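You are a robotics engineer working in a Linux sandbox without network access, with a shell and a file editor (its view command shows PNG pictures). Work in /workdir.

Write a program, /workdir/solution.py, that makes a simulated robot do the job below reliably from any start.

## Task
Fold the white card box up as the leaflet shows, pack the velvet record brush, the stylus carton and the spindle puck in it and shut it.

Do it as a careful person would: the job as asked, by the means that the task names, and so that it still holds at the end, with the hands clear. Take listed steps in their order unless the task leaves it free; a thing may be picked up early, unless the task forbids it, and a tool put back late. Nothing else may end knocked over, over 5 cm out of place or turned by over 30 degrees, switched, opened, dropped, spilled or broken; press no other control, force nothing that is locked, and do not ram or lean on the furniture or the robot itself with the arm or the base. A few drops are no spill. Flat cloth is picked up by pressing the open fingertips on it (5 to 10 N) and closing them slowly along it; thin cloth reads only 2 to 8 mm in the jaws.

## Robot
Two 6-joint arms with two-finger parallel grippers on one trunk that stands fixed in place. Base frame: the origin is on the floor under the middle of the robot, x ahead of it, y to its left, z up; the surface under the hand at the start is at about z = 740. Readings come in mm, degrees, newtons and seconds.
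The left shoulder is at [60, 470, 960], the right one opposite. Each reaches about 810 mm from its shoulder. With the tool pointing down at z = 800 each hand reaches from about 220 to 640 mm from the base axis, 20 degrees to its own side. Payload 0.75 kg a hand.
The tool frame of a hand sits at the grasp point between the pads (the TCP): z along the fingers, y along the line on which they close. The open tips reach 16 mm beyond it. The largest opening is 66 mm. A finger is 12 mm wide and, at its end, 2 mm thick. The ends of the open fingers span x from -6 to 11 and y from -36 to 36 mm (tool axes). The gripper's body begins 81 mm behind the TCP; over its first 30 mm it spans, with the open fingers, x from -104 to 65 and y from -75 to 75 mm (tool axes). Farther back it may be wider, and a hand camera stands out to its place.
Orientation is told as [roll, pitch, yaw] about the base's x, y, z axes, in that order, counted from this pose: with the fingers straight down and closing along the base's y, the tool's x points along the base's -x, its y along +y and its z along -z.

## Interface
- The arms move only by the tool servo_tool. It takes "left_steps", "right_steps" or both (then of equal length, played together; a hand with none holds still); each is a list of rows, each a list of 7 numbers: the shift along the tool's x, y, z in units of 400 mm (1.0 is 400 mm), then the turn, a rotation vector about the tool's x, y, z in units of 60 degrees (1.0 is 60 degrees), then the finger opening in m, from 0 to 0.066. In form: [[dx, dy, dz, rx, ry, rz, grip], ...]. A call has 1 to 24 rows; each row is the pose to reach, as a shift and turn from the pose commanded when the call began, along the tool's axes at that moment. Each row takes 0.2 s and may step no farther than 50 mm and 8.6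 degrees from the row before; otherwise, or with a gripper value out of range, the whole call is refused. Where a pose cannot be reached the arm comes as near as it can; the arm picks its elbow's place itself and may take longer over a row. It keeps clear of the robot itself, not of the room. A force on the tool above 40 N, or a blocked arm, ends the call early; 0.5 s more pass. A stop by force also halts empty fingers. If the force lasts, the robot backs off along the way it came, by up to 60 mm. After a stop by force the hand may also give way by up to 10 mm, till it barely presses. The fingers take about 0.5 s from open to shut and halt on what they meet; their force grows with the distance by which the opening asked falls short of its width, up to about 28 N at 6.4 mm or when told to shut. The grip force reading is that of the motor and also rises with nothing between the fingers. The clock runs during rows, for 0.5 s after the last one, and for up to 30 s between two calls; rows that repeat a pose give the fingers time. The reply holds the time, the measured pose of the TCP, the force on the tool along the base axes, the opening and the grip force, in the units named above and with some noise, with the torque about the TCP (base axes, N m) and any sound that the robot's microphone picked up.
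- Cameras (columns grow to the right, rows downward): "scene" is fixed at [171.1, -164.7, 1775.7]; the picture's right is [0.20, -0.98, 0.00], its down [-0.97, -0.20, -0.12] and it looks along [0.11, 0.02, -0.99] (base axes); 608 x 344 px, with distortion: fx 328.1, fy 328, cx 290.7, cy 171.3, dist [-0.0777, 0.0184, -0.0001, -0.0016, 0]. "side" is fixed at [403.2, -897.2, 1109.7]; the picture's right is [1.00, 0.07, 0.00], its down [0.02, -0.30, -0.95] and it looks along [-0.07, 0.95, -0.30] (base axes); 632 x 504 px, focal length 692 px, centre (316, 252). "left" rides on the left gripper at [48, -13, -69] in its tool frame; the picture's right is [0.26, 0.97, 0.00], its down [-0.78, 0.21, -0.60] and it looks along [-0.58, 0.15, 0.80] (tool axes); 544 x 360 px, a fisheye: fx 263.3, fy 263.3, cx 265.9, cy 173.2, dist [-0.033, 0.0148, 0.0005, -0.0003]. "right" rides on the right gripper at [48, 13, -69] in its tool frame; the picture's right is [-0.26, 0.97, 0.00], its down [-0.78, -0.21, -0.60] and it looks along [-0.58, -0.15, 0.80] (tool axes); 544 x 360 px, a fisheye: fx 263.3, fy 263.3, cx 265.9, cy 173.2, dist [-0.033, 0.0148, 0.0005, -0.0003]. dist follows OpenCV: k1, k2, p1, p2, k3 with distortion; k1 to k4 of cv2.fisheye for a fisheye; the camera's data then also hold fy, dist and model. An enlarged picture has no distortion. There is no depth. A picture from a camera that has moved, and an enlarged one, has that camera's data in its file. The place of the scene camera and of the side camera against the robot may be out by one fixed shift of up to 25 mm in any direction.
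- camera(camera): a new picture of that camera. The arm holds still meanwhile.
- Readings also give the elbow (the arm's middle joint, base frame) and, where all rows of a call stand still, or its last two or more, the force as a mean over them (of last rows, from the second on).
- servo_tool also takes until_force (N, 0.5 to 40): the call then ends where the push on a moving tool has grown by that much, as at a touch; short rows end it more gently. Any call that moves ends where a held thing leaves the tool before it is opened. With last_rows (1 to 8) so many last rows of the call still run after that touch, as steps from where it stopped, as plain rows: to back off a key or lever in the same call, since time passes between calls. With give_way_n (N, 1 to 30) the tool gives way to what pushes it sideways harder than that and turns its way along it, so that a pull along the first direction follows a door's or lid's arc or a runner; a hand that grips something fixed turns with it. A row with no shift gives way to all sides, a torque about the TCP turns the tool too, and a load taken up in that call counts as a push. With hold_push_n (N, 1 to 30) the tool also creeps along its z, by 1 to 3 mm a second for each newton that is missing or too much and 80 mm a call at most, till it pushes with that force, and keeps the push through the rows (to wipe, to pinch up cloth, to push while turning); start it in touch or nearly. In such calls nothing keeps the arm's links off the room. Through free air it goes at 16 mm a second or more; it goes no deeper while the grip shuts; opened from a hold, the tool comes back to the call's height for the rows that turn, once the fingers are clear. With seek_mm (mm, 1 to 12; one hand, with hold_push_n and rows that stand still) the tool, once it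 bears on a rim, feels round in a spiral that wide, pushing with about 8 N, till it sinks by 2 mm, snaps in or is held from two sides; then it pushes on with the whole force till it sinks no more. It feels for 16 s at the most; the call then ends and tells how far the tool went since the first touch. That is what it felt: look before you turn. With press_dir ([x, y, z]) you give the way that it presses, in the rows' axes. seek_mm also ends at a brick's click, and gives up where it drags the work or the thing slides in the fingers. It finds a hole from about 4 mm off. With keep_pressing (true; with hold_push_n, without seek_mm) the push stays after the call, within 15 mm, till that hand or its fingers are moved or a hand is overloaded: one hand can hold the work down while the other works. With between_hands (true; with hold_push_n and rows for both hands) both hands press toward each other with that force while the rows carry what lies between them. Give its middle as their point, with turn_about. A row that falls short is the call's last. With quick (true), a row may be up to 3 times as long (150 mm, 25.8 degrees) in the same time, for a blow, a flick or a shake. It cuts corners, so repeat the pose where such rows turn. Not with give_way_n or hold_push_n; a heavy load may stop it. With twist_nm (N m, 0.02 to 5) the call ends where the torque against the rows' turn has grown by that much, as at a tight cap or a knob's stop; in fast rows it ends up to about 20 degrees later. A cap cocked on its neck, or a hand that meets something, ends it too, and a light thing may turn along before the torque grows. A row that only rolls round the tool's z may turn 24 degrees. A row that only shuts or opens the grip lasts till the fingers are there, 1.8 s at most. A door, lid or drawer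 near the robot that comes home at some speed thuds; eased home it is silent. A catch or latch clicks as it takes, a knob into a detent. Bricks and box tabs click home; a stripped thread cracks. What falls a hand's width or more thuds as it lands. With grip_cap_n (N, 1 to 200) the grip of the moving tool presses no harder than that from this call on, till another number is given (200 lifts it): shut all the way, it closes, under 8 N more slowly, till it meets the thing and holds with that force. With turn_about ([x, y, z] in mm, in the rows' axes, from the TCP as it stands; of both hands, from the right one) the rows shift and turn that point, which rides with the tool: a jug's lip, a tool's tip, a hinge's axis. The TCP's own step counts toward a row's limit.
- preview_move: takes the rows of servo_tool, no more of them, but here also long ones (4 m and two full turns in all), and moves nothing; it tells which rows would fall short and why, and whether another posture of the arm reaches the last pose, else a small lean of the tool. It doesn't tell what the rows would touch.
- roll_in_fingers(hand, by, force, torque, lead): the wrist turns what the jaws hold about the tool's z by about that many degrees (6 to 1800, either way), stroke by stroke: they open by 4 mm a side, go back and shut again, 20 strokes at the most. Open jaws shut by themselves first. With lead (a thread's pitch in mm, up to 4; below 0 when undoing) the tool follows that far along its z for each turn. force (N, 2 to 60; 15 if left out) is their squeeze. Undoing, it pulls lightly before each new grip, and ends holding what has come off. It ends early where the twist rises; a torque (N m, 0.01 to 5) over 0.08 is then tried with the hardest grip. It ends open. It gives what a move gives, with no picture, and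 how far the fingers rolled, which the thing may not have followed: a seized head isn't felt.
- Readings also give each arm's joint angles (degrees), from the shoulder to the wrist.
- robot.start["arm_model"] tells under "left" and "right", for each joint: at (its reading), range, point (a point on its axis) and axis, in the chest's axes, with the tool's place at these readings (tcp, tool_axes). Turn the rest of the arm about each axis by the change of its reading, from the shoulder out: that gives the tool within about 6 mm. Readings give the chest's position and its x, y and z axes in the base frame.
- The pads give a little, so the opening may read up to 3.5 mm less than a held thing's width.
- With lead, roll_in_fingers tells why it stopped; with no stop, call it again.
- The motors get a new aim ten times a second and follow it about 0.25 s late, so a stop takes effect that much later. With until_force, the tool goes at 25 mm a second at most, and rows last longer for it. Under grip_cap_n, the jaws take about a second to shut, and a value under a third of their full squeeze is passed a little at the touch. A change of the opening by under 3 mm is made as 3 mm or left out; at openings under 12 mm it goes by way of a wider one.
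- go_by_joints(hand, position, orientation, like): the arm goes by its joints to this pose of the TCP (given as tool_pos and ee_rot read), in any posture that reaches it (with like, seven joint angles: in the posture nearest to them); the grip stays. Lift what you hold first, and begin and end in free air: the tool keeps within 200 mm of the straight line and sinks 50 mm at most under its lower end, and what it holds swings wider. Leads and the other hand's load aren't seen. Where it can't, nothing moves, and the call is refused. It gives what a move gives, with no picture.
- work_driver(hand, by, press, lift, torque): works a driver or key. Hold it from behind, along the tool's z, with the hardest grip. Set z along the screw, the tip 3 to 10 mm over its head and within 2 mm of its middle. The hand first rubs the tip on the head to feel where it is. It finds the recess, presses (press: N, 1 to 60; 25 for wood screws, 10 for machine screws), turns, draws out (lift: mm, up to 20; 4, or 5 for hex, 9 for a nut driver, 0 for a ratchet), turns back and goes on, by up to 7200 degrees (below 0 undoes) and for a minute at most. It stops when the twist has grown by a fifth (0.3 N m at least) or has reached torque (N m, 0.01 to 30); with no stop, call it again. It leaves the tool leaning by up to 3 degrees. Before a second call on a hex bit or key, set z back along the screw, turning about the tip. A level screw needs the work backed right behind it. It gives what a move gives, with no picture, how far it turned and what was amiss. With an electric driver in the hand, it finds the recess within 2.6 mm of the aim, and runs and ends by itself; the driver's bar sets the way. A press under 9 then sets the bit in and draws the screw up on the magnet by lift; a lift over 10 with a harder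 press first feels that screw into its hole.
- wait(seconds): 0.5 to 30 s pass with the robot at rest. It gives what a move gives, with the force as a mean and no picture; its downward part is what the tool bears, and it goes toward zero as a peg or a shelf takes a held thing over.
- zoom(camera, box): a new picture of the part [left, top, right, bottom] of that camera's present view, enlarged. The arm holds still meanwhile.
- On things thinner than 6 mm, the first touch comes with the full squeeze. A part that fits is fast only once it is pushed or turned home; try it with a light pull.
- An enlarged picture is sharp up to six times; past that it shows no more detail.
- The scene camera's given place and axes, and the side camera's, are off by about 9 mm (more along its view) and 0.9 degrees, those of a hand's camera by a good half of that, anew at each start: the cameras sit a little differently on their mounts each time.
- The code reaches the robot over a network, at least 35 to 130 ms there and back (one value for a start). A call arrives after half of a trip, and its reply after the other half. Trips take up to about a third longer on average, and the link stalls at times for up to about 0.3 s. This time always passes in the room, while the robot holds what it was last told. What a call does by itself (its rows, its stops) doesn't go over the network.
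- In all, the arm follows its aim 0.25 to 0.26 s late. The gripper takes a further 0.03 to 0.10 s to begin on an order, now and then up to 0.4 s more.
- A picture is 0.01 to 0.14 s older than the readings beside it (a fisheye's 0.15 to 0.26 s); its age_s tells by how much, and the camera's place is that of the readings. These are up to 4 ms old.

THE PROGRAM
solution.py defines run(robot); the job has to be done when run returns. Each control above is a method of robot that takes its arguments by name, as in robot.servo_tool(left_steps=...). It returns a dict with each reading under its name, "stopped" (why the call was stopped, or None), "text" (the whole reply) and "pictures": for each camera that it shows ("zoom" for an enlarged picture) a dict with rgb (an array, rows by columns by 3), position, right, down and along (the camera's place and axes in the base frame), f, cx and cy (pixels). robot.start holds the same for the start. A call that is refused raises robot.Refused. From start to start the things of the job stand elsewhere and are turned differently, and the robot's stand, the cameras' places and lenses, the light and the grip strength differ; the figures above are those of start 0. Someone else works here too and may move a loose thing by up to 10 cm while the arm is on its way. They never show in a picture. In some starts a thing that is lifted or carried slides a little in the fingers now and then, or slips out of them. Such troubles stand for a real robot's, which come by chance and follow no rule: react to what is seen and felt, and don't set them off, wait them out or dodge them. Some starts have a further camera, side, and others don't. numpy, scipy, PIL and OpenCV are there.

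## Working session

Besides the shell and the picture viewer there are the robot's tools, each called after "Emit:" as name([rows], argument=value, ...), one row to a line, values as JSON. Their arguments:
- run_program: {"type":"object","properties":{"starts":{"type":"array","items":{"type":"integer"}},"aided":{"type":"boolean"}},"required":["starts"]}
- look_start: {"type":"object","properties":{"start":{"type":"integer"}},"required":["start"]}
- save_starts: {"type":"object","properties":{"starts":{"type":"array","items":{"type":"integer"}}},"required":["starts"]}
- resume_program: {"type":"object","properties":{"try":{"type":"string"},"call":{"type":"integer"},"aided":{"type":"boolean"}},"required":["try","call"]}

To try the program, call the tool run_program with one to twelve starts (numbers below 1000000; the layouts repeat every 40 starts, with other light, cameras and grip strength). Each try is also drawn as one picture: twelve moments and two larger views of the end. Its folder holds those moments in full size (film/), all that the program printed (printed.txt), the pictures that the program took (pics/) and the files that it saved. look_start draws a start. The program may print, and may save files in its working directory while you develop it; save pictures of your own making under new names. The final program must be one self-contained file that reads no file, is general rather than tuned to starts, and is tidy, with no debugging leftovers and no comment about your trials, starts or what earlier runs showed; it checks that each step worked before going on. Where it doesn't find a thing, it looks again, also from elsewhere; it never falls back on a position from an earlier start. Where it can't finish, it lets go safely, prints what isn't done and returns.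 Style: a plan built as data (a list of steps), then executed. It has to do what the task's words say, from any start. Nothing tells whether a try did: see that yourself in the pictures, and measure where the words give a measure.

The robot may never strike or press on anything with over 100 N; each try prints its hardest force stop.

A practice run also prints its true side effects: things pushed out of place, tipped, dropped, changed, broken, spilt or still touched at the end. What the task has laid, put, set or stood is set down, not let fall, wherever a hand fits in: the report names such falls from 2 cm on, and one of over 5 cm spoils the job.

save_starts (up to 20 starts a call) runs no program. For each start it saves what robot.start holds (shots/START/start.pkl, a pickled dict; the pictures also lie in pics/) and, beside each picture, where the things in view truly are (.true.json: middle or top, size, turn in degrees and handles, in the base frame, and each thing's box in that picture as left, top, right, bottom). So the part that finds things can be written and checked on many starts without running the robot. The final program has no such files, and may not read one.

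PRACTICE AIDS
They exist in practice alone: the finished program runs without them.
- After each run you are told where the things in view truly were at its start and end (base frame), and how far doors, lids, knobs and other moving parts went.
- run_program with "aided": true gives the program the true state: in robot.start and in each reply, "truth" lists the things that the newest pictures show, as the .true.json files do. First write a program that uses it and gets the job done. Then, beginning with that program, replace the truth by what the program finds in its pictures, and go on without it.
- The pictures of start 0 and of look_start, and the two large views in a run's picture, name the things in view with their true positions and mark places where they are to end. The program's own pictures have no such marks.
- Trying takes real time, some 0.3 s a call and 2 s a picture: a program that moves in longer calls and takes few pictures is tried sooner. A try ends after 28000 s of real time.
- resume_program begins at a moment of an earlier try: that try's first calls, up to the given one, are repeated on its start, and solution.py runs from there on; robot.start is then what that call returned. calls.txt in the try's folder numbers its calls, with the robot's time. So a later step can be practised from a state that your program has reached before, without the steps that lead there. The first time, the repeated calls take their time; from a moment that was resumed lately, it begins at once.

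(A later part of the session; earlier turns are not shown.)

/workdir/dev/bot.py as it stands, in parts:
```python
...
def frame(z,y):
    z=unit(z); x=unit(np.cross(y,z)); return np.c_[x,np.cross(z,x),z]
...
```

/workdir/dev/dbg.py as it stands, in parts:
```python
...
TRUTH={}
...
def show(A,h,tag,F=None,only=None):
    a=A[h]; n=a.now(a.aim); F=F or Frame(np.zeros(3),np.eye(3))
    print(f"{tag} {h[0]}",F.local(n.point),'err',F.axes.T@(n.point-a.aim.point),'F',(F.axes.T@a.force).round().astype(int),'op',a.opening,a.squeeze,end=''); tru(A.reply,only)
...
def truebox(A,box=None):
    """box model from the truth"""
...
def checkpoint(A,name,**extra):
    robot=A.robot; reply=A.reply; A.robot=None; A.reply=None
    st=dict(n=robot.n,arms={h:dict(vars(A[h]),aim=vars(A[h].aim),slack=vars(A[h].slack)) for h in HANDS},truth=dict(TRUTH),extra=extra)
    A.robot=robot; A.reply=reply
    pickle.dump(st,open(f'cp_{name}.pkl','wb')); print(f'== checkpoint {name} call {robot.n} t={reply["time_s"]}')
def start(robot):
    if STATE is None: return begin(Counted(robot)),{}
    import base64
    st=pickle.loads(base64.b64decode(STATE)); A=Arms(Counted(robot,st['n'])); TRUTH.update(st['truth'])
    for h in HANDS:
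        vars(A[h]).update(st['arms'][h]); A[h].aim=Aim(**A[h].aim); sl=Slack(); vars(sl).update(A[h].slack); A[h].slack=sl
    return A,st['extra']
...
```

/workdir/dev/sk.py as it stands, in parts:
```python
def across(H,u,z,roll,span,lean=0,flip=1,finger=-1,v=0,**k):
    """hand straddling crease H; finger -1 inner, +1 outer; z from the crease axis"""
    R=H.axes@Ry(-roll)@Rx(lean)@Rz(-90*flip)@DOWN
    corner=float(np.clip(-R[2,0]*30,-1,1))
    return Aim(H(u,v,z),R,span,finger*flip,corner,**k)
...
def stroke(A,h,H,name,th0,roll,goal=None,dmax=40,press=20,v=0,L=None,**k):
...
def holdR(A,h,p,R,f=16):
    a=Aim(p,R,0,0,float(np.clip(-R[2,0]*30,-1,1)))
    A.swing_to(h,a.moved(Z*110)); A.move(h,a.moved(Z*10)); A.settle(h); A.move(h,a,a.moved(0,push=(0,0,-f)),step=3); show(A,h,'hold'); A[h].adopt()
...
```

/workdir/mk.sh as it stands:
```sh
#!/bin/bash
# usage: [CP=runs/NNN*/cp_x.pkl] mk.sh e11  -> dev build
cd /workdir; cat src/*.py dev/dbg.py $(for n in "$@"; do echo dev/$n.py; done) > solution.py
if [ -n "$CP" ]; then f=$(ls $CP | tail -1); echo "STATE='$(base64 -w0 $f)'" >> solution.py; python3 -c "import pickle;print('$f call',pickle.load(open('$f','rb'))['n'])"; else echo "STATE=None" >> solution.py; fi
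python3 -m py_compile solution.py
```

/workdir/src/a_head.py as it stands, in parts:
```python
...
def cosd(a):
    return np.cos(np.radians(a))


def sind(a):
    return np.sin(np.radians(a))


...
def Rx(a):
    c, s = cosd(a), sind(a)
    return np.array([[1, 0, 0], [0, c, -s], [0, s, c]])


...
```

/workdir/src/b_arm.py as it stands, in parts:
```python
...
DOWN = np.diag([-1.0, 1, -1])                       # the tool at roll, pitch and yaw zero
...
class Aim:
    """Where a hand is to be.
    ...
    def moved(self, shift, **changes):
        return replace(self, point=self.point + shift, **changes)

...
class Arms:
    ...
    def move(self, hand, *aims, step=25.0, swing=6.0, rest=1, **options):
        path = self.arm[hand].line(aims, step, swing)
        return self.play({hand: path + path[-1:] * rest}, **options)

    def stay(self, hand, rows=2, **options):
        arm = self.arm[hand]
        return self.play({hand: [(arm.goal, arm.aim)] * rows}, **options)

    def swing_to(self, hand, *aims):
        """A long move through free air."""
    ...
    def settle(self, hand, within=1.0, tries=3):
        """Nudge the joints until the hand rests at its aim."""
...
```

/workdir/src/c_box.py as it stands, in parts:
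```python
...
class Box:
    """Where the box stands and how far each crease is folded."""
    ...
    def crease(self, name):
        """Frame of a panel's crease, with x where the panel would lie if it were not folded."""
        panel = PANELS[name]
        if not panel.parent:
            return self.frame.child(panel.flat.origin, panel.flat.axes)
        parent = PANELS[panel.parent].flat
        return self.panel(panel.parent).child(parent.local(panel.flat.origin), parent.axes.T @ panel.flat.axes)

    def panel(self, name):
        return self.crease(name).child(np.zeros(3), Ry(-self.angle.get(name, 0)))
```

```bash
cd /workdir; cat dev/dbg.py dev/sk.py dev/e14.py
```

```text
# ======== DEV ========
import builtins, pickle, json, time
np.set_printoptions(precision=1,suppress=True,linewidth=200)
def print(*a,**k):
    if __name__!='__main__':
        with open('log.txt','a') as f: builtins.print(*a,**k,file=f)
    else: builtins.print(*a,**k)
SHORT={'right side':'RS','left side':'LS','right front ear':'RFE','left front ear':'LFE','right back ear':'RBE','left back ear':'LBE','front wall':'FW','wall top':'WT','inner wall':'IW','back wall':'BW','lid':'LID','right lid wing':'RW','left lid wing':'LW','lid flap':'FL'}
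TRUTH={}
def tru(r,only=None,quiet=False):
    o={}
    for t in r.get('truth',[]):
        n=t['name'].replace('white card box ','')
        if n in SHORT: o[SHORT[n]]=t['now']
        elif n=='white card box': o['box']=tuple(int(v) for v in (*t['centre'],t['yaw'],t['tilt']))
        elif 'centre' in t: TRUTH[n]=t
    new={k:v for k,v in o.items() if (k=='box' and v!=TRUTH.get(k)) or (k!='box' and abs(v-TRUTH.get(k,0))>.35) or k in (only or ())}
    TRUTH.update(new if not quiet else o)
    if not quiet: print(' |',' '.join(f'{k}={v}' for k,v in new.items()))
    return TRUTH
OFF8={'left':[-1.11,-0.3,0.04,2.84,0.3,-2.88],'right':[0.68,-0.72,1.15,-0.36,-2.83,0.07]}
KNOWN=set(); STRICT=True
_take=Arms.take
def take(s,r):
    _take(s,r)
    if r.get('stopped'):
        print('STOPPED',r['stopped'])
        if 'limit' in r['stopped'] and STRICT: raise SystemExit
    if not KNOWN: KNOWN.update(s.robot.start.keys())
    for k in r:
        if k not in KNOWN and 'so far' not in k and 'mean' not in k and 'joints allow' not in k and 'stop' not in k: print('!!',k,str(r[k])[:300])
Arms.take=take
def show(A,h,tag,F=None,only=None):
    a=A[h]; n=a.now(a.aim); F=F or Frame(np.zeros(3),np.eye(3))
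    print(f"{tag} {h[0]}",F.local(n.point),'err',F.axes.T@(n.point-a.aim.point),'F',(F.axes.T@a.force).round().astype(int),'op',a.opening,a.squeeze,end=''); tru(A.reply,only)
def distort(pic,P):
    x=P[:,0]/P[:,2]; y=P[:,1]/P[:,2]; m=pic.get('model')
    if m=='fisheye':
        r=np.hypot(P[:,0],P[:,1])+1e-9; t=np.arctan2(r,P[:,2]); k=pic['dist']
        td=t*(1+k[0]*t**2+k[1]*t**4+k[2]*t**6+k[3]*t**8); x=P[:,0]/r*td; y=P[:,1]/r*td
    elif m:
        k1,k2,p1,p2,k3=pic['dist']; r2=x*x+y*y; f=1+k1*r2+k2*r2**2+k3*r2**3
        x,y=x*f+2*p1*x*y+p2*(r2+2*x*x),y*f+p1*(r2+2*y*y)+2*p2*x*y
    return np.c_[pic['f']*x+pic['cx'],pic.get('fy',pic['f'])*y+pic['cy']]
PICS={}
def peek(A,c,pt,size):
    if c not in PICS: PICS[c]=A.robot.camera(camera=c)['pictures'][c]
    pic=PICS[c]; R=np.array([pic['right'],pic['down'],pic['along']],float).T; P=(np.array([pt],float)-pic['position'])@R
    uv=distort(pic,P)[0]; H,W=pic['rgb'].shape[:2]; w=size*pic['f']/P[0,2]/2; h=w*H/W
    u=np.clip(uv[0],w,W-w); v=np.clip(uv[1],h,H-h)
    r=A.robot.zoom(camera=c,box=[int(b) for b in (u-w,v-h,u+w,v+h)]); tru(r,quiet=True); return r
def begin(robot,off=OFF8):
    A=Arms(robot); tru(robot.start,quiet=True)
    for h in HANDS:
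        A[h].offsets=np.array(off[h],float); A.anchor(h)
    return A
LONG={'RW':'right wing','LW':'left wing','FL':'flap',**{v:k for k,v in SHORT.items() if v not in('RW','LW','FL')}}
ABBR={v:k for k,v in LONG.items()}
RAW={}
def truebox(A,box=None):
    """box model from the truth"""
    r=A.robot.camera(camera='scene'); tru(r,quiet=True); b=TRUTH['box']
    box=box or Box(None); box.frame=on_table(b[0],b[1],b[3])
    for k,n in LONG.items(): box.angle[n]=TRUTH.get(k,0.)
    P=[];Q=[]
    for t in r['truth']:
        n=t['name'].replace('white card box ','')
        if n in SHORT and 'pivot' in t and SHORT[n] not in('RW','LW'):
            P.append(box.frame.local(box.crease(LONG[SHORT[n]]).origin)[:2]); Q.append(t['pivot'][:2])
    P=np.array(P+[[0,0]]);Q=np.array(Q+[b[:2]],float); p=P-P.mean(0); q=Q-Q.mean(0)
    yaw=np.degrees(np.arctan2((p[:,0]*q[:,1]-p[:,1]*q[:,0]).sum(),(p*q).sum())); c=Q.mean(0)-Rz(yaw)[:2,:2]@P.mean(0)
    box.frame=on_table(*c,yaw); return box
class Counted:
    def __init__(s,robot,n=0): s.r=robot; s.n=n; s.start=robot.start; s.Refused=robot.Refused
    def __getattr__(s,k):
        if k in('r','n'): raise AttributeError(k)
        f=getattr(s.r,k)
        def g(**kw):
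            out=f(**kw); s.n+=1; return out
        return g
def checkpoint(A,name,**extra):
    robot=A.robot; reply=A.reply; A.robot=None; A.reply=None
    st=dict(n=robot.n,arms={h:dict(vars(A[h]),aim=vars(A[h].aim),slack=vars(A[h].slack)) for h in HANDS},truth=dict(TRUTH),extra=extra)
    A.robot=robot; A.reply=reply
    pickle.dump(st,open(f'cp_{name}.pkl','wb')); print(f'== checkpoint {name} call {robot.n} t={reply["time_s"]}')
def start(robot):
    if STATE is None: return begin(Counted(robot)),{}
    import base64
    st=pickle.loads(base64.b64decode(STATE)); A=Arms(Counted(robot,st['n'])); TRUTH.update(st['truth'])
    for h in HANDS:
        vars(A[h]).update(st['arms'][h]); A[h].aim=Aim(**A[h].aim); sl=Slack(); vars(sl).update(A[h].slack); A[h].slack=sl
    return A,st['extra']
def holdat(A,h,p,az,tilt,f=20):
    R=Rz(az)@Ry(-tilt)@DOWN; a=Aim(p,R,0,0,float(np.clip(-R[2,0]*30,-1,1)))
    A.swing_to(h,a.moved(Z*110)); A.move(h,a.moved(Z*10)); A.settle(h); A.move(h,a,a.moved(0,push=(0,0,-f)),step=3); show(A,h,'hold'); A[h].adopt()
def unhold(A,h,up=110):
    a=A[h].aim; A.move(h,a.moved(0,push=(0,0,0)),a.moved(Z*up,push=(0,0,0)))
def across(H,u,z,roll,span,lean=0,flip=1,finger=-1,v=0,**k):
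    """hand straddling crease H; finger -1 inner, +1 outer; z from the crease axis"""
    R=H.axes@Ry(-roll)@Rx(lean)@Rz(-90*flip)@DOWN
    corner=float(np.clip(-R[2,0]*30,-1,1))
    return Aim(H(u,v,z),R,span,finger*flip,corner,**k)
def edge_in_hand(L,th,d,roll):
    e=np.array([L*cosd(th)+d,L*sind(th)-1.5])
    return e@[cosd(roll),sind(roll)],e@[-sind(roll),cosd(roll)]
def stuck(L,th0,d,roll0,roll):
    h=edge_in_hand(L,th0,d,roll0)[1]
    th=roll+np.degrees(np.arcsin(np.clip((h+d*sind(roll)+1.5*cosd(roll))/L,-1,1)))
    return th,edge_in_hand(L,th,d,roll)[0]+1.5*sind(th-roll)-0.07*max(h,0)
def span_for(L,th,d,roll):
    if th-roll<90:
        w,h=edge_in_hand(L,th,d,roll); return w+1.5*sind(th-roll)-0.07*max(h,0)
    return (1.5+d*sind(th)+1.5*cosd(th))/sind(th-roll)
def stroke(A,h,H,name,th0,roll,goal=None,dmax=40,press=20,v=0,L=None,**k):
    a=A[h]; L=L or PANELS[name].length; P0=(0,0,-press); P=H.axes@[-2,0,-press]; r0=-2.7 if th0<8 else 0
    d=min(66-L*cosd(th0)-1.5*sind(th0)-(4.5 if th0<8 else 3.5),dmax)
    G=lambda *x,**kk: across(H,*x,v=v,**k,**kk); N=[ABBR[name]]
    A.move(h,G(-d,12,r0,66),G(-d,6,r0,66),step=20); A.settle(h)
    A.move(h,G(-d,1.5,r0,66),G(-d,1.5,r0,66,push=P0),step=3); show(A,h,'press',H); a.adopt()
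    u,v,z=H.local(a.aim.point); d=-u; w=stuck(L,th0,d,r0,r0)[1]
    cap,short=(10,8) if th0<8 else (7,5)
    A.move(h,G(u,z,r0,w,grip=w-short,push=P),grip_cap_n=cap,rest=3); show(A,h,'closed',H,N)
    rolls=np.arange(r0,roll+.01,(roll-r0)/np.ceil((roll-r0)/3))[1:]
    path=[]
    for r in rolls:
        th,w=stuck(L,th0,d,r0,r); path.append(G(u,z+1.2*sind(r),r,w,grip=w-short,push=P-Z*cap*sind(r)*.7))
    z+=1.2*sind(roll); ok=A.move(h,*path,grip_cap_n=cap,rest=3); show(A,h,f'rolled {th:.0f} w {w:.0f}',H,N)
    if goal and ok:
        w1=span_for(L,goal,d,roll)
        A.move(h,*[G(u,z,roll,x,grip=x-4,push=P) for x in np.linspace(w,w1,int((w-w1)/4)+2)[1:]],grip_cap_n=16,rest=3); show(A,h,f'shut w {w1:.0f}',H,N)
        A.stay(h,10); show(A,h,f'dwell',H,N); w=w1
    if ok: A.move(h,*[G(u,z,roll,x,push=P0) for x in np.linspace(w,66,int((66-w)/6)+2)[1:]],G(u,z,roll,66),G(u,z+4,roll-6,66),G(u+2,z+8,0,66),grip_cap_n=200)
    else: A.move(h,a.aim.moved(Z*5,span=66,grip=66),G(u+2,z+8,0,66),grip_cap_n=200)
    show(A,h,'let go',H,N); a.bias[:]=0
def fold(A,h,box,name,goal,**k):
    truebox(A,box); H=box.crease(name); L=PANELS[name].length
    A.swing_to(h,across(H,-8,95,0,66,**k))
    for n in range(5):
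        th0=max(TRUTH.get(ABBR[name],0),0)
        last=th0>=30
        stroke(A,h,H,name,th0,28 if th0<8 else 45,goal if last else None,**k)
        truebox(A,box); H=box.crease(name); print('  box',box.frame.origin[:2],round(turn_of(box.frame.axes)[2],1))
        if last: break
    A.move(h,across(H,-33,15,0,66,**k),across(H,-33,95,0,66,**k)); show(A,h,'rest',H,[ABBR[name]])
def drag(A,h,p,q):
    holdat(A,h,p,-45,0,14); a=A[h].aim; A.move(h,a.moved(q-p,push=unit(q-p)*6-Z*14),step=5); show(A,h,'dragged'); unhold(A,h)
def shift_item(A,h,name,to):
    t=TRUTH[name]; c=np.array([*t['centre'][:2],TABLE+4]); yaw=wrap(t['yaw'],180) if 'puck' not in name else 0
    a=Aim(c,Rz(yaw)@DOWN,60); A.swing_to(h,a.moved(Z*90)); A.move(h,a.moved(Z*25)); A.settle(h); A.move(h,a,step=8)
    A.move(h,a.moved(0,grip=0),grip_cap_n=7,rest=6); show(A,h,'grip'); b=replace(a,point=np.array([*to,TABLE+4]),grip=0)
    A.move(h,a.moved(Z*12,grip=0),b.moved(Z*12),b,step=15); A.move(h,b.moved(0,grip=60),b.moved(0,grip=60),b.moved(Z*90,grip=60),grip_cap_n=200)
def ear(A,h,box,sx,sy,goal=152,lean=20,z=14):
    name=('right' if sx>0 else 'left')+(' back' if sy>0 else ' front')+' ear'; N=[ABBR[name],'RS' if sx>0 else 'LS']; B=box.frame
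    R=B.axes@Rx(-sy*lean)@Rz(90*sy)@DOWN
    G=lambda x,y,w,z=z: Aim(B(sx*x,sy*y,z),R,w,sx*sy,1)
    O=lambda x,y,w,z=z: Aim(B(sx*x,sy*y,z),R,w,-sx*sy,1)
    arc=lambda p,r=44: (89-r*sind(p)+1.5*cosd(p),78.2+r*cosd(p)+1.5*sind(p))
    A.swing_to(h,O(108,120,45,85)); A.move(h,O(108,120,45),step=15); A.settle(h,1.5); show(A,h,'beside',B,N)
    A.move(h,*[O(*arc(p),45) for p in(0,20,40)],step=8); show(A,h,'a',B,N)
    A.move(h,*[O(*arc(p),45) for p in(60,80,103)],step=8); show(A,h,'b',B,N)
    x,y=arc(103)
    A.move(h,O(x+5,y,10),G(x-5,86,10),G(x-3,88,40),G(x-1,88,66),step=8); show(A,h,'c',B,N)
    A.move(h,*[G(*arc(p),66) for p in(100,120)],step=8); show(A,h,'d',B,N)
    w=1.5+40*np.tan(np.radians(180-goal))+1.7
    A.move(h,G(53,48,48),G(57,42,36),G(88.5-w,38,w),step=4,rest=6,grip_cap_n=10); show(A,h,f'squeezed {w:.0f}',B,N)
    A.move(h,G(53,48,52),G(47,65,66),G(47,98,66),G(47,105,66,85),step=10); show(A,h,'done',B,N)
def ear2(A,h,box,sx,sy,goal=152,lean=20,z=14,r=38):
    name=('right' if sx>0 else 'left')+(' back' if sy>0 else ' front')+' ear'; N=[ABBR[name],'RS' if sx>0 else 'LS']; B=box.frame
    R=B.axes@Rx(-sy*lean)@Rz(90*sy)@DOWN
    G=lambda x,y,w,z=z: Aim(B(sx*x,sy*y,z),R,w,sx*sy,1)
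    arc=lambda p: (89-r*sind(p)+1.5*cosd(p),78.2+r*cosd(p)+1.5*sind(p))
    A.swing_to(h,G(60,135,66,85)); A.move(h,G(60,130,66),step=15); A.settle(h,1.5); show(A,h,'beside',B,N)
    for p in (60,80,100,120,135):
        A.move(h,G(*arc(p),66),step=8); show(A,h,f'p{p}',B,N)
    x,y=arc(goal); x0,y0=arc(135)
    A.move(h,G(x0,y0,50),G(x0,y0,36),step=4); show(A,h,'near',B,N)
    A.move(h,G(x,y,89.5-x),step=4,rest=6,grip_cap_n=10); show(A,h,f'squeezed {89.5-x:.0f}',B,N)
    A.move(h,G(x0,y0,45),G(*arc(120),66),step=10); show(A,h,'back',B,N)
    A.move(h,G(*arc(100),66),G(*arc(75),66),step=10); show(A,h,'back2',B,N)
    A.move(h,G(52,105,66,85),step=20); show(A,h,'done',B,N)
def holdR(A,h,p,R,f=16):
    a=Aim(p,R,0,0,float(np.clip(-R[2,0]*30,-1,1)))
    A.swing_to(h,a.moved(Z*110)); A.move(h,a.moved(Z*10)); A.settle(h); A.move(h,a,a.moved(0,push=(0,0,-f)),step=3); show(A,h,'hold'); A[h].adopt()
def chainpt(B,fw,s,r,off=-1.5,share=.45):
    b=Box(B); b.angle.update({'front wall':fw,'wall top':s*share,'inner wall':s*(1-share)})
    return b.panel('inner wall')(r,0,off)
def raise_front(A,h,box,s0):
    B=box.frame; N=['FW','WT','IW','RS','LS','RFE','LFE']
    def P(fw,s,lean,span=0,m=10,share=.3):
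        R=B.axes@Rx(lean)@DOWN; face=90+25-lean
        if fw+s<face: p=chainpt(B,fw,s,52,share=share)+B.axes@np.array([0,cosd(face),-sind(face)])*m
        else: p=chainpt(B,fw,s,52-m,share=share)
        return Aim(p-B.axes@Y*1.3+B.axes@X*0,R,span,1,0)
    a=P(0,s0,40); a.point[2]=max(a.point[2],TABLE+3)
    A.swing_to(h,a.moved(-B.axes@Y*25+Z*70)); A.move(h,a.moved(-B.axes@Y*12+Z*3)); A.settle(h); show(A,h,'before',B,N)
    A.move(h,a,step=4); show(A,h,'touch',B,N)
    for fw,s,lean in ((3,s0+12,40),(15,s0+17,35),(30,s0+20,28),(50,40,18),(70,48,8),(90,58,0)):
        A.move(h,P(fw,s,lean),step=8); show(A,h,f'{fw},{s:.0f}',B,N)
    checkpoint(A,'up')
def roll_over(A,h,box):
    B=box.frame; N=['FW','WT','IW','RS','LS','RFE','LFE']; R=B.axes@DOWN
    def Q(s,gap,r=40,**k):
        p=chainpt(B,90,s,r,share=.5); y=B.local(p)[1]
        return Aim(p,R,min(y+83.1+gap,66),1,0,**k)
    a=Q(62,15); A.move(h,*[replace(a,span=w) for w in np.linspace(0,a.span,10)[1:]]); show(A,h,'open',B,N)
    for s,gap in ((75,12),(90,10),(105,8),(120,5),(135,2),(150,0),(165,0),(175,0)):
        A.move(h,Q(s,gap),step=5,rest=2); show(A,h,f'{s}',B,N)
    A.move(h,Q(180,0,grip=0),rest=5); show(A,h,'squeeze',B,N)
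    A.move(h,Q(180,0).moved(B.axes@Y*12,span=34),rest=3); show(A,h,'open',B,N)
    A.move(h,A[h].aim.moved(Z*90)); show(A,h,'up',B,N)
def finish(A,h,H,name,th0,goal=158,roll=45,d=44,press=20,hard=20,times=3,cap=20,v=0,**k):
    a=A[h]; L=PANELS[name].length; P0=(0,0,-press); P=H.axes@[-2,0,-press]
    d=min(66-L*cosd(th0)-1.5*sind(th0)-4,d)
    G=lambda *x,**kk: across(H,*x,v=v,**k,**kk); N=[ABBR[name]]
    A.move(h,G(-d,70,0,66),G(-d,6,0,66),step=15); A.settle(h)
    A.move(h,G(-d,1.5,0,66),G(-d,1.5,0,66,push=P0),step=3); show(A,h,'press',H,N); a.adopt()
    u,v,z=H.local(a.aim.point); d=-u; z+=1.2*sind(roll)
    A.move(h,G(u,z,roll,66,push=P),swing=4); show(A,h,'rolled',H,N)
    w0=span_for(L,136,d,roll); w1=span_for(L,goal,d,roll)
    A.move(h,*[G(u,z,roll,x,push=P) for x in np.linspace(66,w0,8)[1:]],rest=2); show(A,h,f'shut w {w0:.0f}',H,N)
    for k_ in range(times):
        if goal>136: A.move(h,G(u,z,roll,w1,push=H.axes@[-4,0,-hard]),rest=2,grip_cap_n=cap); show(A,h,f'shut w {w1:.0f}',H,N)
        A.take(A.robot.wait(seconds=10)); show(A,h,f'dwell',H,N)
    A.move(h,*[G(u,z,roll,x,push=P0) for x in np.linspace(w1,66,int((66-w1)/6)+2)[1:]],G(u,z,roll,66),G(u,z+4,roll-6,66),G(u+2,z+8,0,66),G(u+6,z+80,0,66))
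    show(A,h,'let go',H,N); a.bias[:]=0
def raise_front(A,h,box,s0):
    B=box.frame; N=['FW','WT','IW','RS','LS','RFE','LFE']
    def P(fw,s,lean,span=0,m=10,share=.3):
        R=B.axes@Rx(lean)@DOWN; face=90+25-lean
        if fw+s<face: p=chainpt(B,fw,s,52,share=share)+B.axes@np.array([0,cosd(face),-sind(face)])*m
        else: p=chainpt(B,fw,s,52-m,share=share)
        return Aim(p-B.axes@Y*1.3,R,span,1,0)
    a=P(0,s0,40); a.point[2]=max(a.point[2],TABLE+3)
    A.swing_to(h,a.moved(-B.axes@Y*25+Z*70)); A.move(h,a.moved(-B.axes@Y*12+Z*3)); A.settle(h); show(A,h,'before',B,N)
    A.move(h,a,*[P(fw,s,lean) for fw,s,lean in ((3,s0+12,40),(15,s0+17,35),(30,s0+20,28),(50,40,18),(70,45,8),(84,48,0))],step=6)
    show(A,h,'raised',B,N); checkpoint(A,'up')
def roll_over(A,h,box):
    B=box.frame; N=['FW','WT','IW','RS','LS','RFE','LFE']; R=B.axes@DOWN
    G=lambda y,z,w,**k: Aim(B(0,y,z),R,w,1,0,**k)
    y,z=B.local(A[h].aim.point)[1:]
    A.move(h,*[G(y,z,w) for w in np.linspace(0,50,10)[1:]]); show(A,h,'open',B,N)
    for y,z in ((-50,82),(-46,74),(-44,66),(-44,60)):
        A.move(h,G(y,z,50),step=4); show(A,h,f'{y},{z}',B,N)
    return G,N
def shift_item(A,h,name,to):
    t=TRUTH[name]; c=np.array([*t['centre'][:2],TABLE+4]); yaw=wrap(t['yaw'],180) if 'puck' not in name else 0
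    a=Aim(c,Rz(yaw)@DOWN,60); A.swing_to(h,a.moved(Z*90)); A.move(h,a.moved(Z*25)); A.settle(h); A.move(h,a,step=8)
    A.move(h,a.moved(0,grip=0),grip_cap_n=7,rest=6); show(A,h,'grip'); b=replace(a,point=np.array([*to,TABLE+4]),grip=0)
    A.move(h,a.moved(Z*32,grip=0),b.moved(Z*32),b,step=15); A.move(h,b.moved(0,grip=60),b.moved(0,grip=60),b.moved(Z*90,grip=60),grip_cap_n=200)
def ear(A,h,box,sx,sy,goal=158,lean=20,z=11,r=38):
    name=('right' if sx>0 else 'left')+(' back' if sy>0 else ' front')+' ear'; N=[ABBR[name],'RS' if sx>0 else 'LS']; B=box.frame
    R=B.axes@Rx(-sy*lean)@Rz(90*sy)@DOWN
    G=lambda x,y,w,z=z: Aim(B(sx*x,sy*y,z),R,w,sx*sy,1)
    O=lambda x,y,w,z=z: Aim(B(sx*x,sy*y,z),R,w,-sx*sy,1)
    arc=lambda p,r=r: (87-r*sind(p)+1.5*cosd(p),78.2+r*cosd(p)+1.5*sind(p))
    A.swing_to(h,O(126,112,66,85)); A.move(h,O(126,112,66),step=15); show(A,h,'beside',B,N)
    A.move(h,*[O(*arc(p),66) for p in(-25,0,20,40,60,80,95)],step=8); show(A,h,'pass1',B,N)
    A.move(h,*[O(*arc(p),66) for p in(70,45,25)],O(85,125,66),O(85,138,66),step=12); show(A,h,'free',B,N)
    A.move(h,G(60,138,66),step=12); A.settle(h,1.5)
    A.move(h,*[G(*arc(p),66) for p in (50,70,90,110,125)],step=8); show(A,h,f'pass2',B,N)
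    x,y=arc(goal); x0,y0=arc(125)
    A.move(h,*[G(x0,y0,w) for w in np.linspace(66,90-x0,5)[1:]]); show(A,h,'near',B,N)
    A.move(h,*[G(*arc(p),88.5-arc(p)[0]) for p in np.linspace(125,goal,5)[1:]],step=4,rest=10,grip_cap_n=10); show(A,h,f'squeezed {88.5-x:.0f}',B,N)
    A.move(h,*[G(*arc(p),90-arc(p)[0]) for p in (145,130,115,100)],G(*arc(85),66),G(*arc(70),66),step=10); show(A,h,'back',B,N)
    A.move(h,G(52,105,66,85),step=20); show(A,h,'done',B,N)
def roll_over(A,h,box,fw=89):
    B=box.frame; N=['FW','WT','IW','RS','LS','RFE','LFE']; R=B.axes@DOWN
    G=lambda y,z,w,**k: Aim(B(0,y,z),R,w,1,0,**k)
    y,z=B.local(A[h].aim.point)[1:]
    A.move(h,*[G(y,z,w) for w in np.linspace(0,50,10)[1:]]); show(A,h,'open',B,N)
    for y,z,w in ((-54,84,50),(-49,74,48),(-46,64,44),(-46,54,41),(-48,44,38),(-52,35,33),(-57,27,27),(-63,21,21),(-69,18,15),(-73,17,11)):
        A.move(h,G(y,z,w),step=4,rest=2); show(A,h,f'{y},{z}',B,N)
    A.move(h,G(-73.5,17,9.6,grip=0),rest=5,grip_cap_n=200); show(A,h,'squeeze',B,N)
    A.move(h,G(-62,17,34),rest=3); show(A,h,'open',B,N)
    A.move(h,A[h].aim.moved(Z*90)); show(A,h,'up',B,N)
def roll_over(A,h,box,fw=89):
    B=box.frame; N=['FW','WT','IW','RS','LS','RFE','LFE']; R=B.axes@DOWN
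    G=lambda y,z,w,**k: Aim(B(0,y,z),R,w,1,0,**k)
    y,z=B.local(A[h].aim.point)[1:]
    A.move(h,*[G(y,z,w) for w in np.linspace(0,56,10)[1:]]); show(A,h,'open',B,N)
    for y,z,w,s in ((-52,84,56,50),(-46,74,56,65),(-42,64,56,80),(-41,54,56,95),(-42,44,52,110),(-46,35,42,125),(-52,27,33,140),(-59,21,25,152),(-67,18,17,165),(-72,17,12,175)):
        A.move(h,G(y,z,w,push=B.axes@[0,cosd(s)*4*(s<120),-4*sind(s)]),step=4,rest=2); show(A,h,f'{y},{z}',B,N)
    A.move(h,G(-73.5,17,9.6,grip=0),rest=5,grip_cap_n=200); show(A,h,'squeeze',B,N)
    A.move(h,G(-62,17,34),rest=3); show(A,h,'open',B,N)
    A.move(h,A[h].aim.moved(Z*90)); show(A,h,'up',B,N)
def roll_over(A,h,box,fw=89):
    B=box.frame; N=['FW','WT','IW']; R=B.axes@DOWN
    G=lambda y,z,w,lean=0,f=1,**k: Aim(B(0,y,z),B.axes@Rx(lean)@DOWN,w,f,0,**k)
    y,z=B.local(A[h].aim.point)[1:]
    A.move(h,*[G(y,z,w) for w in np.linspace(0,56,10)[1:]]); show(A,h,'open',B,N)
    A.move(h,*[G(y,z,w,push=B.axes@[0,cosd(s)*3*(s<120),-3*sind(s)]) for y,z,w,s in ((-52,84,56,50),(-46,74,56,65),(-42,64,56,80),(-41,54,56,95),(-42,44,52,110),(-46,33,42,125),(-51,24,34,140))],step=4); show(A,h,'down',B,N)
    A.move(h,G(-56,17,28,-2),G(-62,14,21,-6),step=4); show(A,h,'down',B,N); checkpoint(A,'down')
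    A.move(h,G(-83.3,15,17,-6,-1,grip=0),rest=3,grip_cap_n=200); show(A,h,'squeeze',B,N)
    for k in range(3):
        for lean in (6,-6):
            A.move(h,G(-83.3,15,A[h].opening,lean,-1,grip=0),swing=3,rest=2); show(A,h,f'rock {lean}',B,N)
    A.move(h,G(-90,15,30,0,-1),rest=3); show(A,h,'open',B,N)
    A.move(h,A[h].aim.moved(Z*90)); show(A,h,'up',B,N)
def run(robot):
    A,_=start(robot); box=truebox(A)
    unhold(A,'left'); A.swing_to('right',Aim(box.frame(0,-230,150),DOWN,0))
    fold(A,'left',box,'right wing',165)
    fold(A,'left',box,'left wing',165,flip=-1); checkpoint(A,'wings')
    fold(A,'left',box,'flap',108); truebox(A,box); checkpoint(A,'flap')
```

```bash
cd /workdir; ls runs | tail -8; ls runs/044*; ls runs/044*/film | head -20; cat runs/044*/log.txt | tail -40; cat dev/mont.py; cat dev/flat.py; cat dev/an3.py
```

```text
037_start8
038_start8
039_start8
040_start8
041_start8
042_start8
043_start8
044_start8
calls.txt
cp_wings.pkl
film
film.png
log.txt
pics
printed.txt
solution.py
00_581s.png
01_609s.png
02_615s.png
03_647s.png
04_668s.png
05_670s.png
06_686s.png
07_698s.png
08_720s.png
09_740s.png
10_754s.png
11_764s.png
press l [-25.5  -0.4   1.7] err [ 1.5 -0.4  0.2] F [ 4 -3 23] op 66.0 0.1 | 
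closed l [-25.7  -0.4   1.6] err [-0.2  0.  -0.1] F [ 5 -4 16] op 55.4 3.4 | RW=47.0
rolled 135 w 17 l [-25.2   0.6   2.6] err [0.3 1.  0. ] F [ 3 -2 22] op 10.9 0.0 | RW=155.6
shut w 8 l [-25.2   0.9   2.4] err [ 0.3  1.2 -0.2] F [ 4 -2 20] op 9.2 14.2 | box=(398, 15, 742, 8, 0) RW=159.1
dwell l [-25.2   0.9   2.4] err [ 0.3  1.3 -0.2] F [ 5 -2 21] op 9.2 14.5 | RW=159.2
let go l [-25.2  -0.7  10.3] err [-1.7 -0.3 -0.3] F [-8  6  2] op 66.0 0.1 | box=(397, 15, 742, 9, 0) RW=92.1
  box [397.5  15.3] 8.6
rest l [-34.1  -1.7  94.9] err [-1.1 -1.7 -0.1] F [ 1  0 -5] op 66.0 0.0 | RW=92.1
press l [-15.   -0.1   1.4] err [ 1.2 -0.1 -0.1] F [-4  3 23] op 65.0 0.0 | 
closed l [-12.5  -0.2   0.8] err [ 2.5 -0.  -0.6] F [ 7 -3 18] op 57.1 9.8 | box=(396, 15, 742, 9, 0) LW=1.3
rolled 42 w 57 l [-10.4   0.4   2.4] err [4.5 0.5 0.4] F [ 7 -4 20] op 52.5 6.9 | LW=40.4
let go l [-13.8   1.3  10.8] err [-0.8  1.4  0.8] F [-5  7 -6] op 66.0 0.0 | box=(397, 15, 742, 8, 0) LW=15.8
  box [397.1  14.5] 8.4
press l [-19.2   0.1   1.1] err [-0.7  0.1 -0.4] F [-1  2 21] op 66.0 0.1 | 
closed l [-18.8  -0.2   1.1] err [ 0.3 -0.4  0. ] F [ 3 -4 16] op 61.4 6.6 | LW=16.3
rolled 79 w 50 l [-16.7   0.5   3.5] err [2.5 0.4 1.6] F [ 8 -6 20] op 47.5 5.8 | LW=78.1
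let go l [-16.7   0.9  10.6] err [0.5 0.8 0.7] F [-4  8 -5] op 66.0 0.0 | box=(393, 9, 742, 6, 0) LW=38.5
  box [393.3   8.8] 6.1
press l [-25.8   0.9   1.2] err [ 0.3  0.9 -0.3] F [-1  1 19] op 66.0 0.1 | 
closed l [-25.1   0.7   1.2] err [ 0.7 -0.2 -0. ] F [-1  2 17] op 57.1 3.7 | LW=41.2
rolled 135 w 17 l [-23.8   1.7   3.6] err [2.  0.8 1.5] F [ 6 -3 15] op 10.2 1.1 | LW=151.8
shut w 8 l [-22.5   1.7   4.9] err [3.4 0.8 2.8] F [13 -6 20] op 7.3 17.0 | LW=153.3
dwell l [-22.5   1.8   4.8] err [3.3 0.9 2.8] F [11 -6 19] op 7.3 17.4 | LW=153.3
let go l [-25.    1.6  11.1] err [-1.2  0.6  1. ] F [-6  7 -5] op 66.0 0.0 | box=(392, 7, 742, 5, 0) LW=87.5
  box [392.1   6.5] 4.8
rest l [-32.9  -0.3  94.6] err [ 0.1 -0.3 -0.4] F [ 0  0 -7] op 66.0 0.0 | LW=87.5
== checkpoint wings call 313 t=721.4
press l [-15.8   0.8   2. ] err [1.1 0.8 0.5] F [-1 -2 22] op 65.3 0.1 | 
closed l [-13.4   0.8   1.6] err [ 2.4  0.1 -0.4] F [ 9  3 25] op 58.1 9.2 | box=(392, 8, 742, 5, 0) FL=0.4
rolled 41 w 57 l [-12.3   1.4   2.4] err [ 3.5  0.6 -0.1] F [ 9  7 24] op 54.1 8.1 | FL=40.9
let go l [-15.8   0.1   9.9] err [-2.1 -0.6 -0.7] F [-4 -6 -5] op 66.0 0.1 | box=(392, 6, 742, 5, 0) FL=15.9
  box [392.3   6.1] 4.6
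press l [-18.2   1.1   1.6] err [1.  1.1 0.1] F [-1  0 19] op 66.0 0.2 | box=(392, 6, 742, 4, 0)
closed l [-17.9   0.8   1.4] err [ 0.3 -0.3 -0.2] F [ 5  4 20] op 60.1 6.5 | box=(392, 6, 742, 5, 0) FL=16.1
rolled 79 w 49 l [-17.    1.3   3. ] err [1.2 0.2 0.6] F [ 7  5 20] op 47.5 5.3 | FL=78.8
let go l [-17.7  -0.6  11.6] err [-1.5 -1.7  1.2] F [-5 -7 -5] op 66.0 0.0 | box=(396, 4, 742, 5, 0) FL=38.2
  box [395.6   3.7] 4.5
press l [-27.   -1.3   1.6] err [-0.5 -1.3  0.1] F [-4 -6 20] op 66.0 0.1 | 
closed l [-26.8  -1.2   1.7] err [0.2 0.1 0.1] F [ 2  1 15] op 58.4 3.4 | FL=40.8
rolled 135 w 18 l [-26.   -0.7   2.2] err [ 1.   0.6 -0.2] F [ 6  4 16] op 12.9 0.1 | box=(395, 4, 742, 5, 0) FL=149.6
import cv2,numpy as np,glob,sys
def mont(fs,cols=3,w=520,out='pics/a.png',gam=.8):
    I=[]
    for f in fs:
        i=cv2.imread(f); i=cv2.resize(i,(w,int(i.shape[0]*w/i.shape[1])),interpolation=cv2.INTER_AREA); i=(255*(i/255.)**gam).astype(np.uint8)
        cv2.putText(i,f.split('/')[-1][:-4],(4,14),0,.5,(0,255,255),1); I.append(i)
    H=max(i.shape[0] for i in I); I=[cv2.copyMakeBorder(i,0,H-i.shape[0],0,0,0) for i in I]
    while len(I)%cols: I.append(I[0]*0)
    cv2.imwrite(out,np.vstack([np.hstack(I[k:k+cols]) for k in range(0,len(I),cols)]))
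if __name__=='__main__':
    d=sorted(glob.glob('runs/'+sys.argv[1]+'*'))[-1] if sys.argv[1]!='last' else sorted(glob.glob('runs/*'))[-1]
    fs=[f for f in sorted(glob.glob(d+'/'+sys.argv[2]+'.png')) if '/000_' not in f]
    if len(sys.argv)>3: fs=eval('fs['+sys.argv[3]+']') if ':' in sys.argv[3] else [fs[int(k)] for k in sys.argv[3].split(',')]
    cols=int(sys.argv[4]) if len(sys.argv)>4 else 3
    mont(fs,min(cols,len(fs)),int(sys.argv[5]) if len(sys.argv)>5 else 480); print(d,len(fs))
def plot(panels,out='pics/a.png',W=330,H=300):
    """panels: list of (title,[(x,y),...])"""
    I=[]; cols=[(0,0,255),(0,150,0),(255,0,0),(0,150,200),(200,0,200),(100,100,100)]
    for t,S in panels:
        im=np.full((H,W,3),255,np.uint8); X=np.concatenate([s[0] for s in S]); Y=np.concatenate([s[1] for s in S])
        x0,x1,y0,y1=X.min(),X.max()+1e-9,Y.min(),Y.max()+1e-9
        f=lambda x,y:(int(15+(x-x0)/(x1-x0)*(W-30)),int(H-15-(y-y0)/(y1-y0)*(H-45)))
        cv2.line(im,f(0,y0),f(0,y1),(200,200,200)); cv2.line(im,f(x0,0),f(x1,0),(200,200,200))
        for k,(x,y) in enumerate(S):
            P=[f(a,b) for a,b in zip(x,y)]; cv2.polylines(im,[np.array(P)],False,cols[k%6],1,cv2.LINE_AA)
            for p in P: cv2.circle(im,p,2,cols[k%6],-1)
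        cv2.putText(im,f'{t} x {x0:.1f}..{x1:.1f} y {y0:.1f}..{y1:.1f}',(4,14),0,.45,(0,0,0),1); I.append(im)
    cv2.imwrite(out,np.hstack(I))
HALF=[(0,-193.4),(29.5,-193.4),(32,-196.5),(62.5,-196.5),(65,-193.4),(81.2,-193.4),(84.2,-136.2),(88,-136.2),(88,-86),(89.8,-86),(89.8,-138.6),(127.7,-138.6),(137.8,-119),(137.8,-79.1),(140,-79.1),(140,79.1),(137.8,79.1),(137.8,119),(127.7,138.6),(89.8,138.6),(89.8,81),(87,81),(87,135.5),(82.6,135.5),(82.6,141.5),(92,143.5),(101,150),(109,159),(118,173.5),(127.3,191),(127.3,264.3),(82.6,281.2),(82.6,288.8),(77.3,288.8),(65.8,333.4),(0,333.4)]
def outline():
    P=np.array(HALF+[(-x,y) for x,y in HALF[-2:0:-1]],float)
    loops=[P]+[np.array([(a,-78),(a,-73.3),(b,-73.3),(b,-78)]) for a,b in((29.3,66),(-66,-29.3))]
    pts=[];nrm=[];idx=[];k=0
    for L in loops:
        for a,b in zip(L,np.roll(L,-1,0)):
            l=np.linalg.norm(b-a); t=(b-a)/l; k+=1
            if l<7: continue
            for s in np.linspace(2.5,l-2.5,max(2,int(l/4))):
                pts.append([*(a+t*s),0]); nrm.append([t[1],-t[0],0]); idx.append(k)
    return np.array(pts),np.array(nrm),np.array(idx)
def sample(im,uv):
    return cv2.remap(im,uv[...,0].astype(np.float32),uv[...,1].astype(np.float32),cv2.INTER_LINEAR,borderMode=cv2.BORDER_CONSTANT,borderValue=np.nan)
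def fitflat(pic,c,yaw,dbg=None,wins=(30,20,12,6,4,3,3)):
    """camera pose given the blank's pose"""
    P,N,I=outline(); P=P@Rz(yaw).T+[c[0],c[1],743]; N=N@Rz(yaw).T
    im=cv2.GaussianBlur(pic['rgb'].astype(np.float32),(0,0),0.6); w=im.min(2)*.5+im[...,2]*.5; 
    top=np.percentile(w,97); v=im.max(2)
    dark=cv2.dilate(cv2.morphologyEx((v<0.27*top).astype(np.uint8),cv2.MORPH_OPEN,np.ones((7,7))),np.ones((9,9))).astype(np.float32)
    p=np.array(pic['position'],float); R=camR(pic); u,_,vt=np.linalg.svd(R); R=u@vt
    pr=lambda X,p,R: distort(pic,(X-p)@R)
    for win in wins:
        uv=pr(P,p,R); T=np.cross([0,0,1],N); t=pr(P+T,p,R)-uv; n=np.c_[t[:,1],-t[:,0]]; n/=np.linalg.norm(n,axis=1)[:,None]
        n*=np.sign(((pr(P+N,p,R)-uv)*n).sum(1))[:,None]
        s=np.arange(-win-1,win+1.01,.5); S=sample(w,uv[:,None]+n[:,None]*s[None,:,None])
        g=np.nan_to_num(S[:,:-4]-S[:,4:]); s=s[2:-2]; j=g.argmax(1).clip(1,len(s)-2); a=np.arange(len(g))
        g0,g1,g2=g[a,j-1],g[a,j],g[a,j+1]; off=s[j]+.25*((g0-g2)/np.minimum(g0-2*g1+g2,-1e-3)).clip(-2,2)
        tg=uv+n*off[:,None]
        ok=(g1>0.15*top)&(sample(dark,tg[:,None])[:,0]<.1)&(((P-p)@R)[:,2]>0.3*np.linalg.norm(P-p,axis=1))&(S[a,j]>0.5*top)
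        for it in range(5):
            f=lambda x: ((pr(P[ok],p+x[:3],rv(x[3:]/300)@R)-tg[ok])*n[ok]).sum(1)
            r=f(np.zeros(6)); J=np.array([(f(e*.01)-r)/.01 for e in np.eye(6)]).T
            W=1/(1+(r/(win/5))**2)**2
            x=-np.linalg.solve(J.T@(J*W[:,None])+np.eye(6)*0.02*win**2/9,J.T@(W*r)); p=p+x[:3]; R=rv(x[3:]/300)@R
    good=abs(r)<1
    if dbg:
        o=cv2.resize(pic['rgb'][:,:,::-1],None,fx=2,fy=2)
        for q,k in zip(pr(P,p,R),ok): cv2.circle(o,tuple(map(int,q*2+1)),1,(0,0,255) if k else (255,0,0),-1)
        cv2.imwrite(dbg,o)
    scale=np.linalg.norm(pr(P+N,p,R)-pr(P,p,R),axis=1)
    return p,R,dict(n=int(good.sum()),of=int(ok.sum()),rms=float(np.sqrt(np.mean(r[good]**2))),sd=np.sqrt(np.diag(np.linalg.inv(J.T@(J*W[:,None]))))*.3,res=(I[ok][good],(r/scale[ok])[good]))
for f in('base','kin','flat'): exec(open(f'dev/{f}.py').read())
from scipy.optimize import least_squares
np.set_printoptions(precision=2)
T,data=pickle.load(open('runs/005_start8/data.pkl','rb'))
c=T['white card box']['centre']; d=np.array(T['white card box lid']['centre'])-T['white card box inner wall']['centre']; yaw=np.degrees(np.arctan2(-d[0],d[1]))
from collections import defaultdict
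res=defaultdict(list)
def grav(h,q):
    p,R,pts,ax=fk(h,q,True); el,w=pts[2],pts[3]
    ms=[((SH[h]+el)/2,.8,2),((el+w)/2,.7,3),(w+R[:,2]*80,.9,6)]
    return np.array([sum(np.cross(x-pts[j],[0,0,-9.81*m])@ax[j] for x,m,n in ms if j<n) for j in range(6)])/1000*sgn(h)
for h in('left','right'):
    O=[]
    for D in data:
        if D['h']!=h: continue
        pic=D['pic']; p,R,info=fitflat(pic,c,yaw)
        for i,r in zip(*info['res']): res[i].append(r)
        Rt=rpy2R(D['r'][h+'_ee_rot']); pt=D['r'][h+'_tool_pos']
        O.append((ik(h,pt,Rt),Rt.T@(pic['position']-pt),Rt.T@camR(pic),p,R,info['sd'],q6(D['r'],h)))
    print(np.mean([o[1] for o in O],0),np.std([o[1] for o in O],0))
    cp=np.mean([o[1] for o in O],0); cR=Rot.from_matrix([o[2] for o in O]).mean().as_matrix()
    for mode in (0,1,2):
      def f(x,pr=False):
        out=[]
        for q,_,_,p,R,sd,_ in O:
            g=grav(h,q)
            P,Q=fk(h,q+x[:6]+(x[12:18]*g if mode>0 else 0)); 
            e=np.r_[P+Q@(cp+x[6:9])-p-(np.r_[x[18:20],0] if mode>1 else 0),logR(Q@rv(np.radians(x[9:12]))@cR@R.T)*200]; out.append(e)
        if pr: return np.array(out)
        return np.r_[np.ravel(out),x[:6]/4,x[6:9]/6,x[9:12]/.8,x[12:18]/3,x[18:]/2]
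      s=least_squares(f,np.zeros(20)); print(h,mode,s.x,'\n   rms',f(s.x,1).std(0))
    print(f(s.x,1)); print(np.mean([o[5] for o in O],0))
P,N,I=outline()
for i in sorted(res):
    if abs(np.median(res[i]))>.35: print(i,P[I==i].mean(0)[:2],N[I==i][0][:2],len(res[i]),round(-np.median(res[i]),2))
```

View /workdir/start0/pics/000_scene.png

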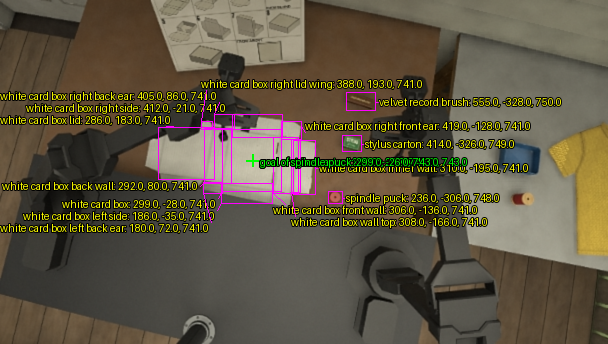

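```bash
cd /workdir; cat >> dev/sk.py <<'EOF'
def lidpt(B,b,l,r,off=-1.5,x=0):
    bx=Box(B); bx.angle.update({'back wall':b,'lid':l}); return bx.panel('lid')(r,-x,off)
def sweep1(A,box,lean=48):
    h='left'; B=box.frame; N=['BW','LID','FL']; R=B.axes@Rx(-lean)@DOWN; face=115-lean
    def P(b,l,m):
        if b+l<face: p=lidpt(B,b,l,154)-B.axes@np.array([0,cosd(face),sind(face)])*m+B.axes@Y*1.5
        else: p=lidpt(B,b,l,154-m)
        return Aim(p,R,0,-1,0)
    a=Aim(B(0,304,5),R,0,-1,0)
    A.swing_to(h,a.moved(B.axes@Y*20+Z*70)); A.move(h,a.moved(B.axes@Y*10)); A.settle(h); show(A,h,'before',B,N)
    A.move(h,a,Aim(B(0,293,5),R,0,-1,0),step=4); show(A,h,'touch',B,N)
    for b,l,m in ((5,4,8),(10,8,15),(18,13,25),(28,18,30),(40,27,35),(55,35,50),(70,42,60),(85,48,70),(92,55,70)):
        A.move(h,P(b,l,m),step=8); show(A,h,f'{b},{l}',B,N)
    A.stay(h,10); show(A,h,'dwell',B,N)
    A.move(h,*[P(b,l,m) for b,l,m in ((80,46,70),(60,35,70),(45,26,70),(40,20,70))],step=15); show(A,h,'back',B,N)
    A.move(h,A[h].aim.moved(B.axes@Y*50+Z*50)); show(A,h,'free',B,N)
EOF
cat > dev/e14.py <<'EOF'
def run(robot):
    A,_=start(robot); box=truebox(A); h='left'
    H=box.crease('flap'); A.swing_to(h,across(H,-8,95,0,66))
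    for n,roll in enumerate((28,45,33)):
        stroke(A,h,H,'flap',max(TRUTH.get('FL',0),0),roll)
        truebox(A,box); H=box.crease('flap')
    A.move(h,across(H,-33,15,0,66),across(H,-33,95,0,66)); checkpoint(A,'flap')
    holdR(A,'right',box.frame(0,-5,3),box.frame.axes@Rx(20)@DOWN)
    sweep1(A,box); truebox(A,box); checkpoint(A,'lidup')
EOF
CP='runs/044*/cp_wings.pkl' ./mk.sh sk e14
```

```text
runs/044_start8/cp_wings.pkl call 313
```

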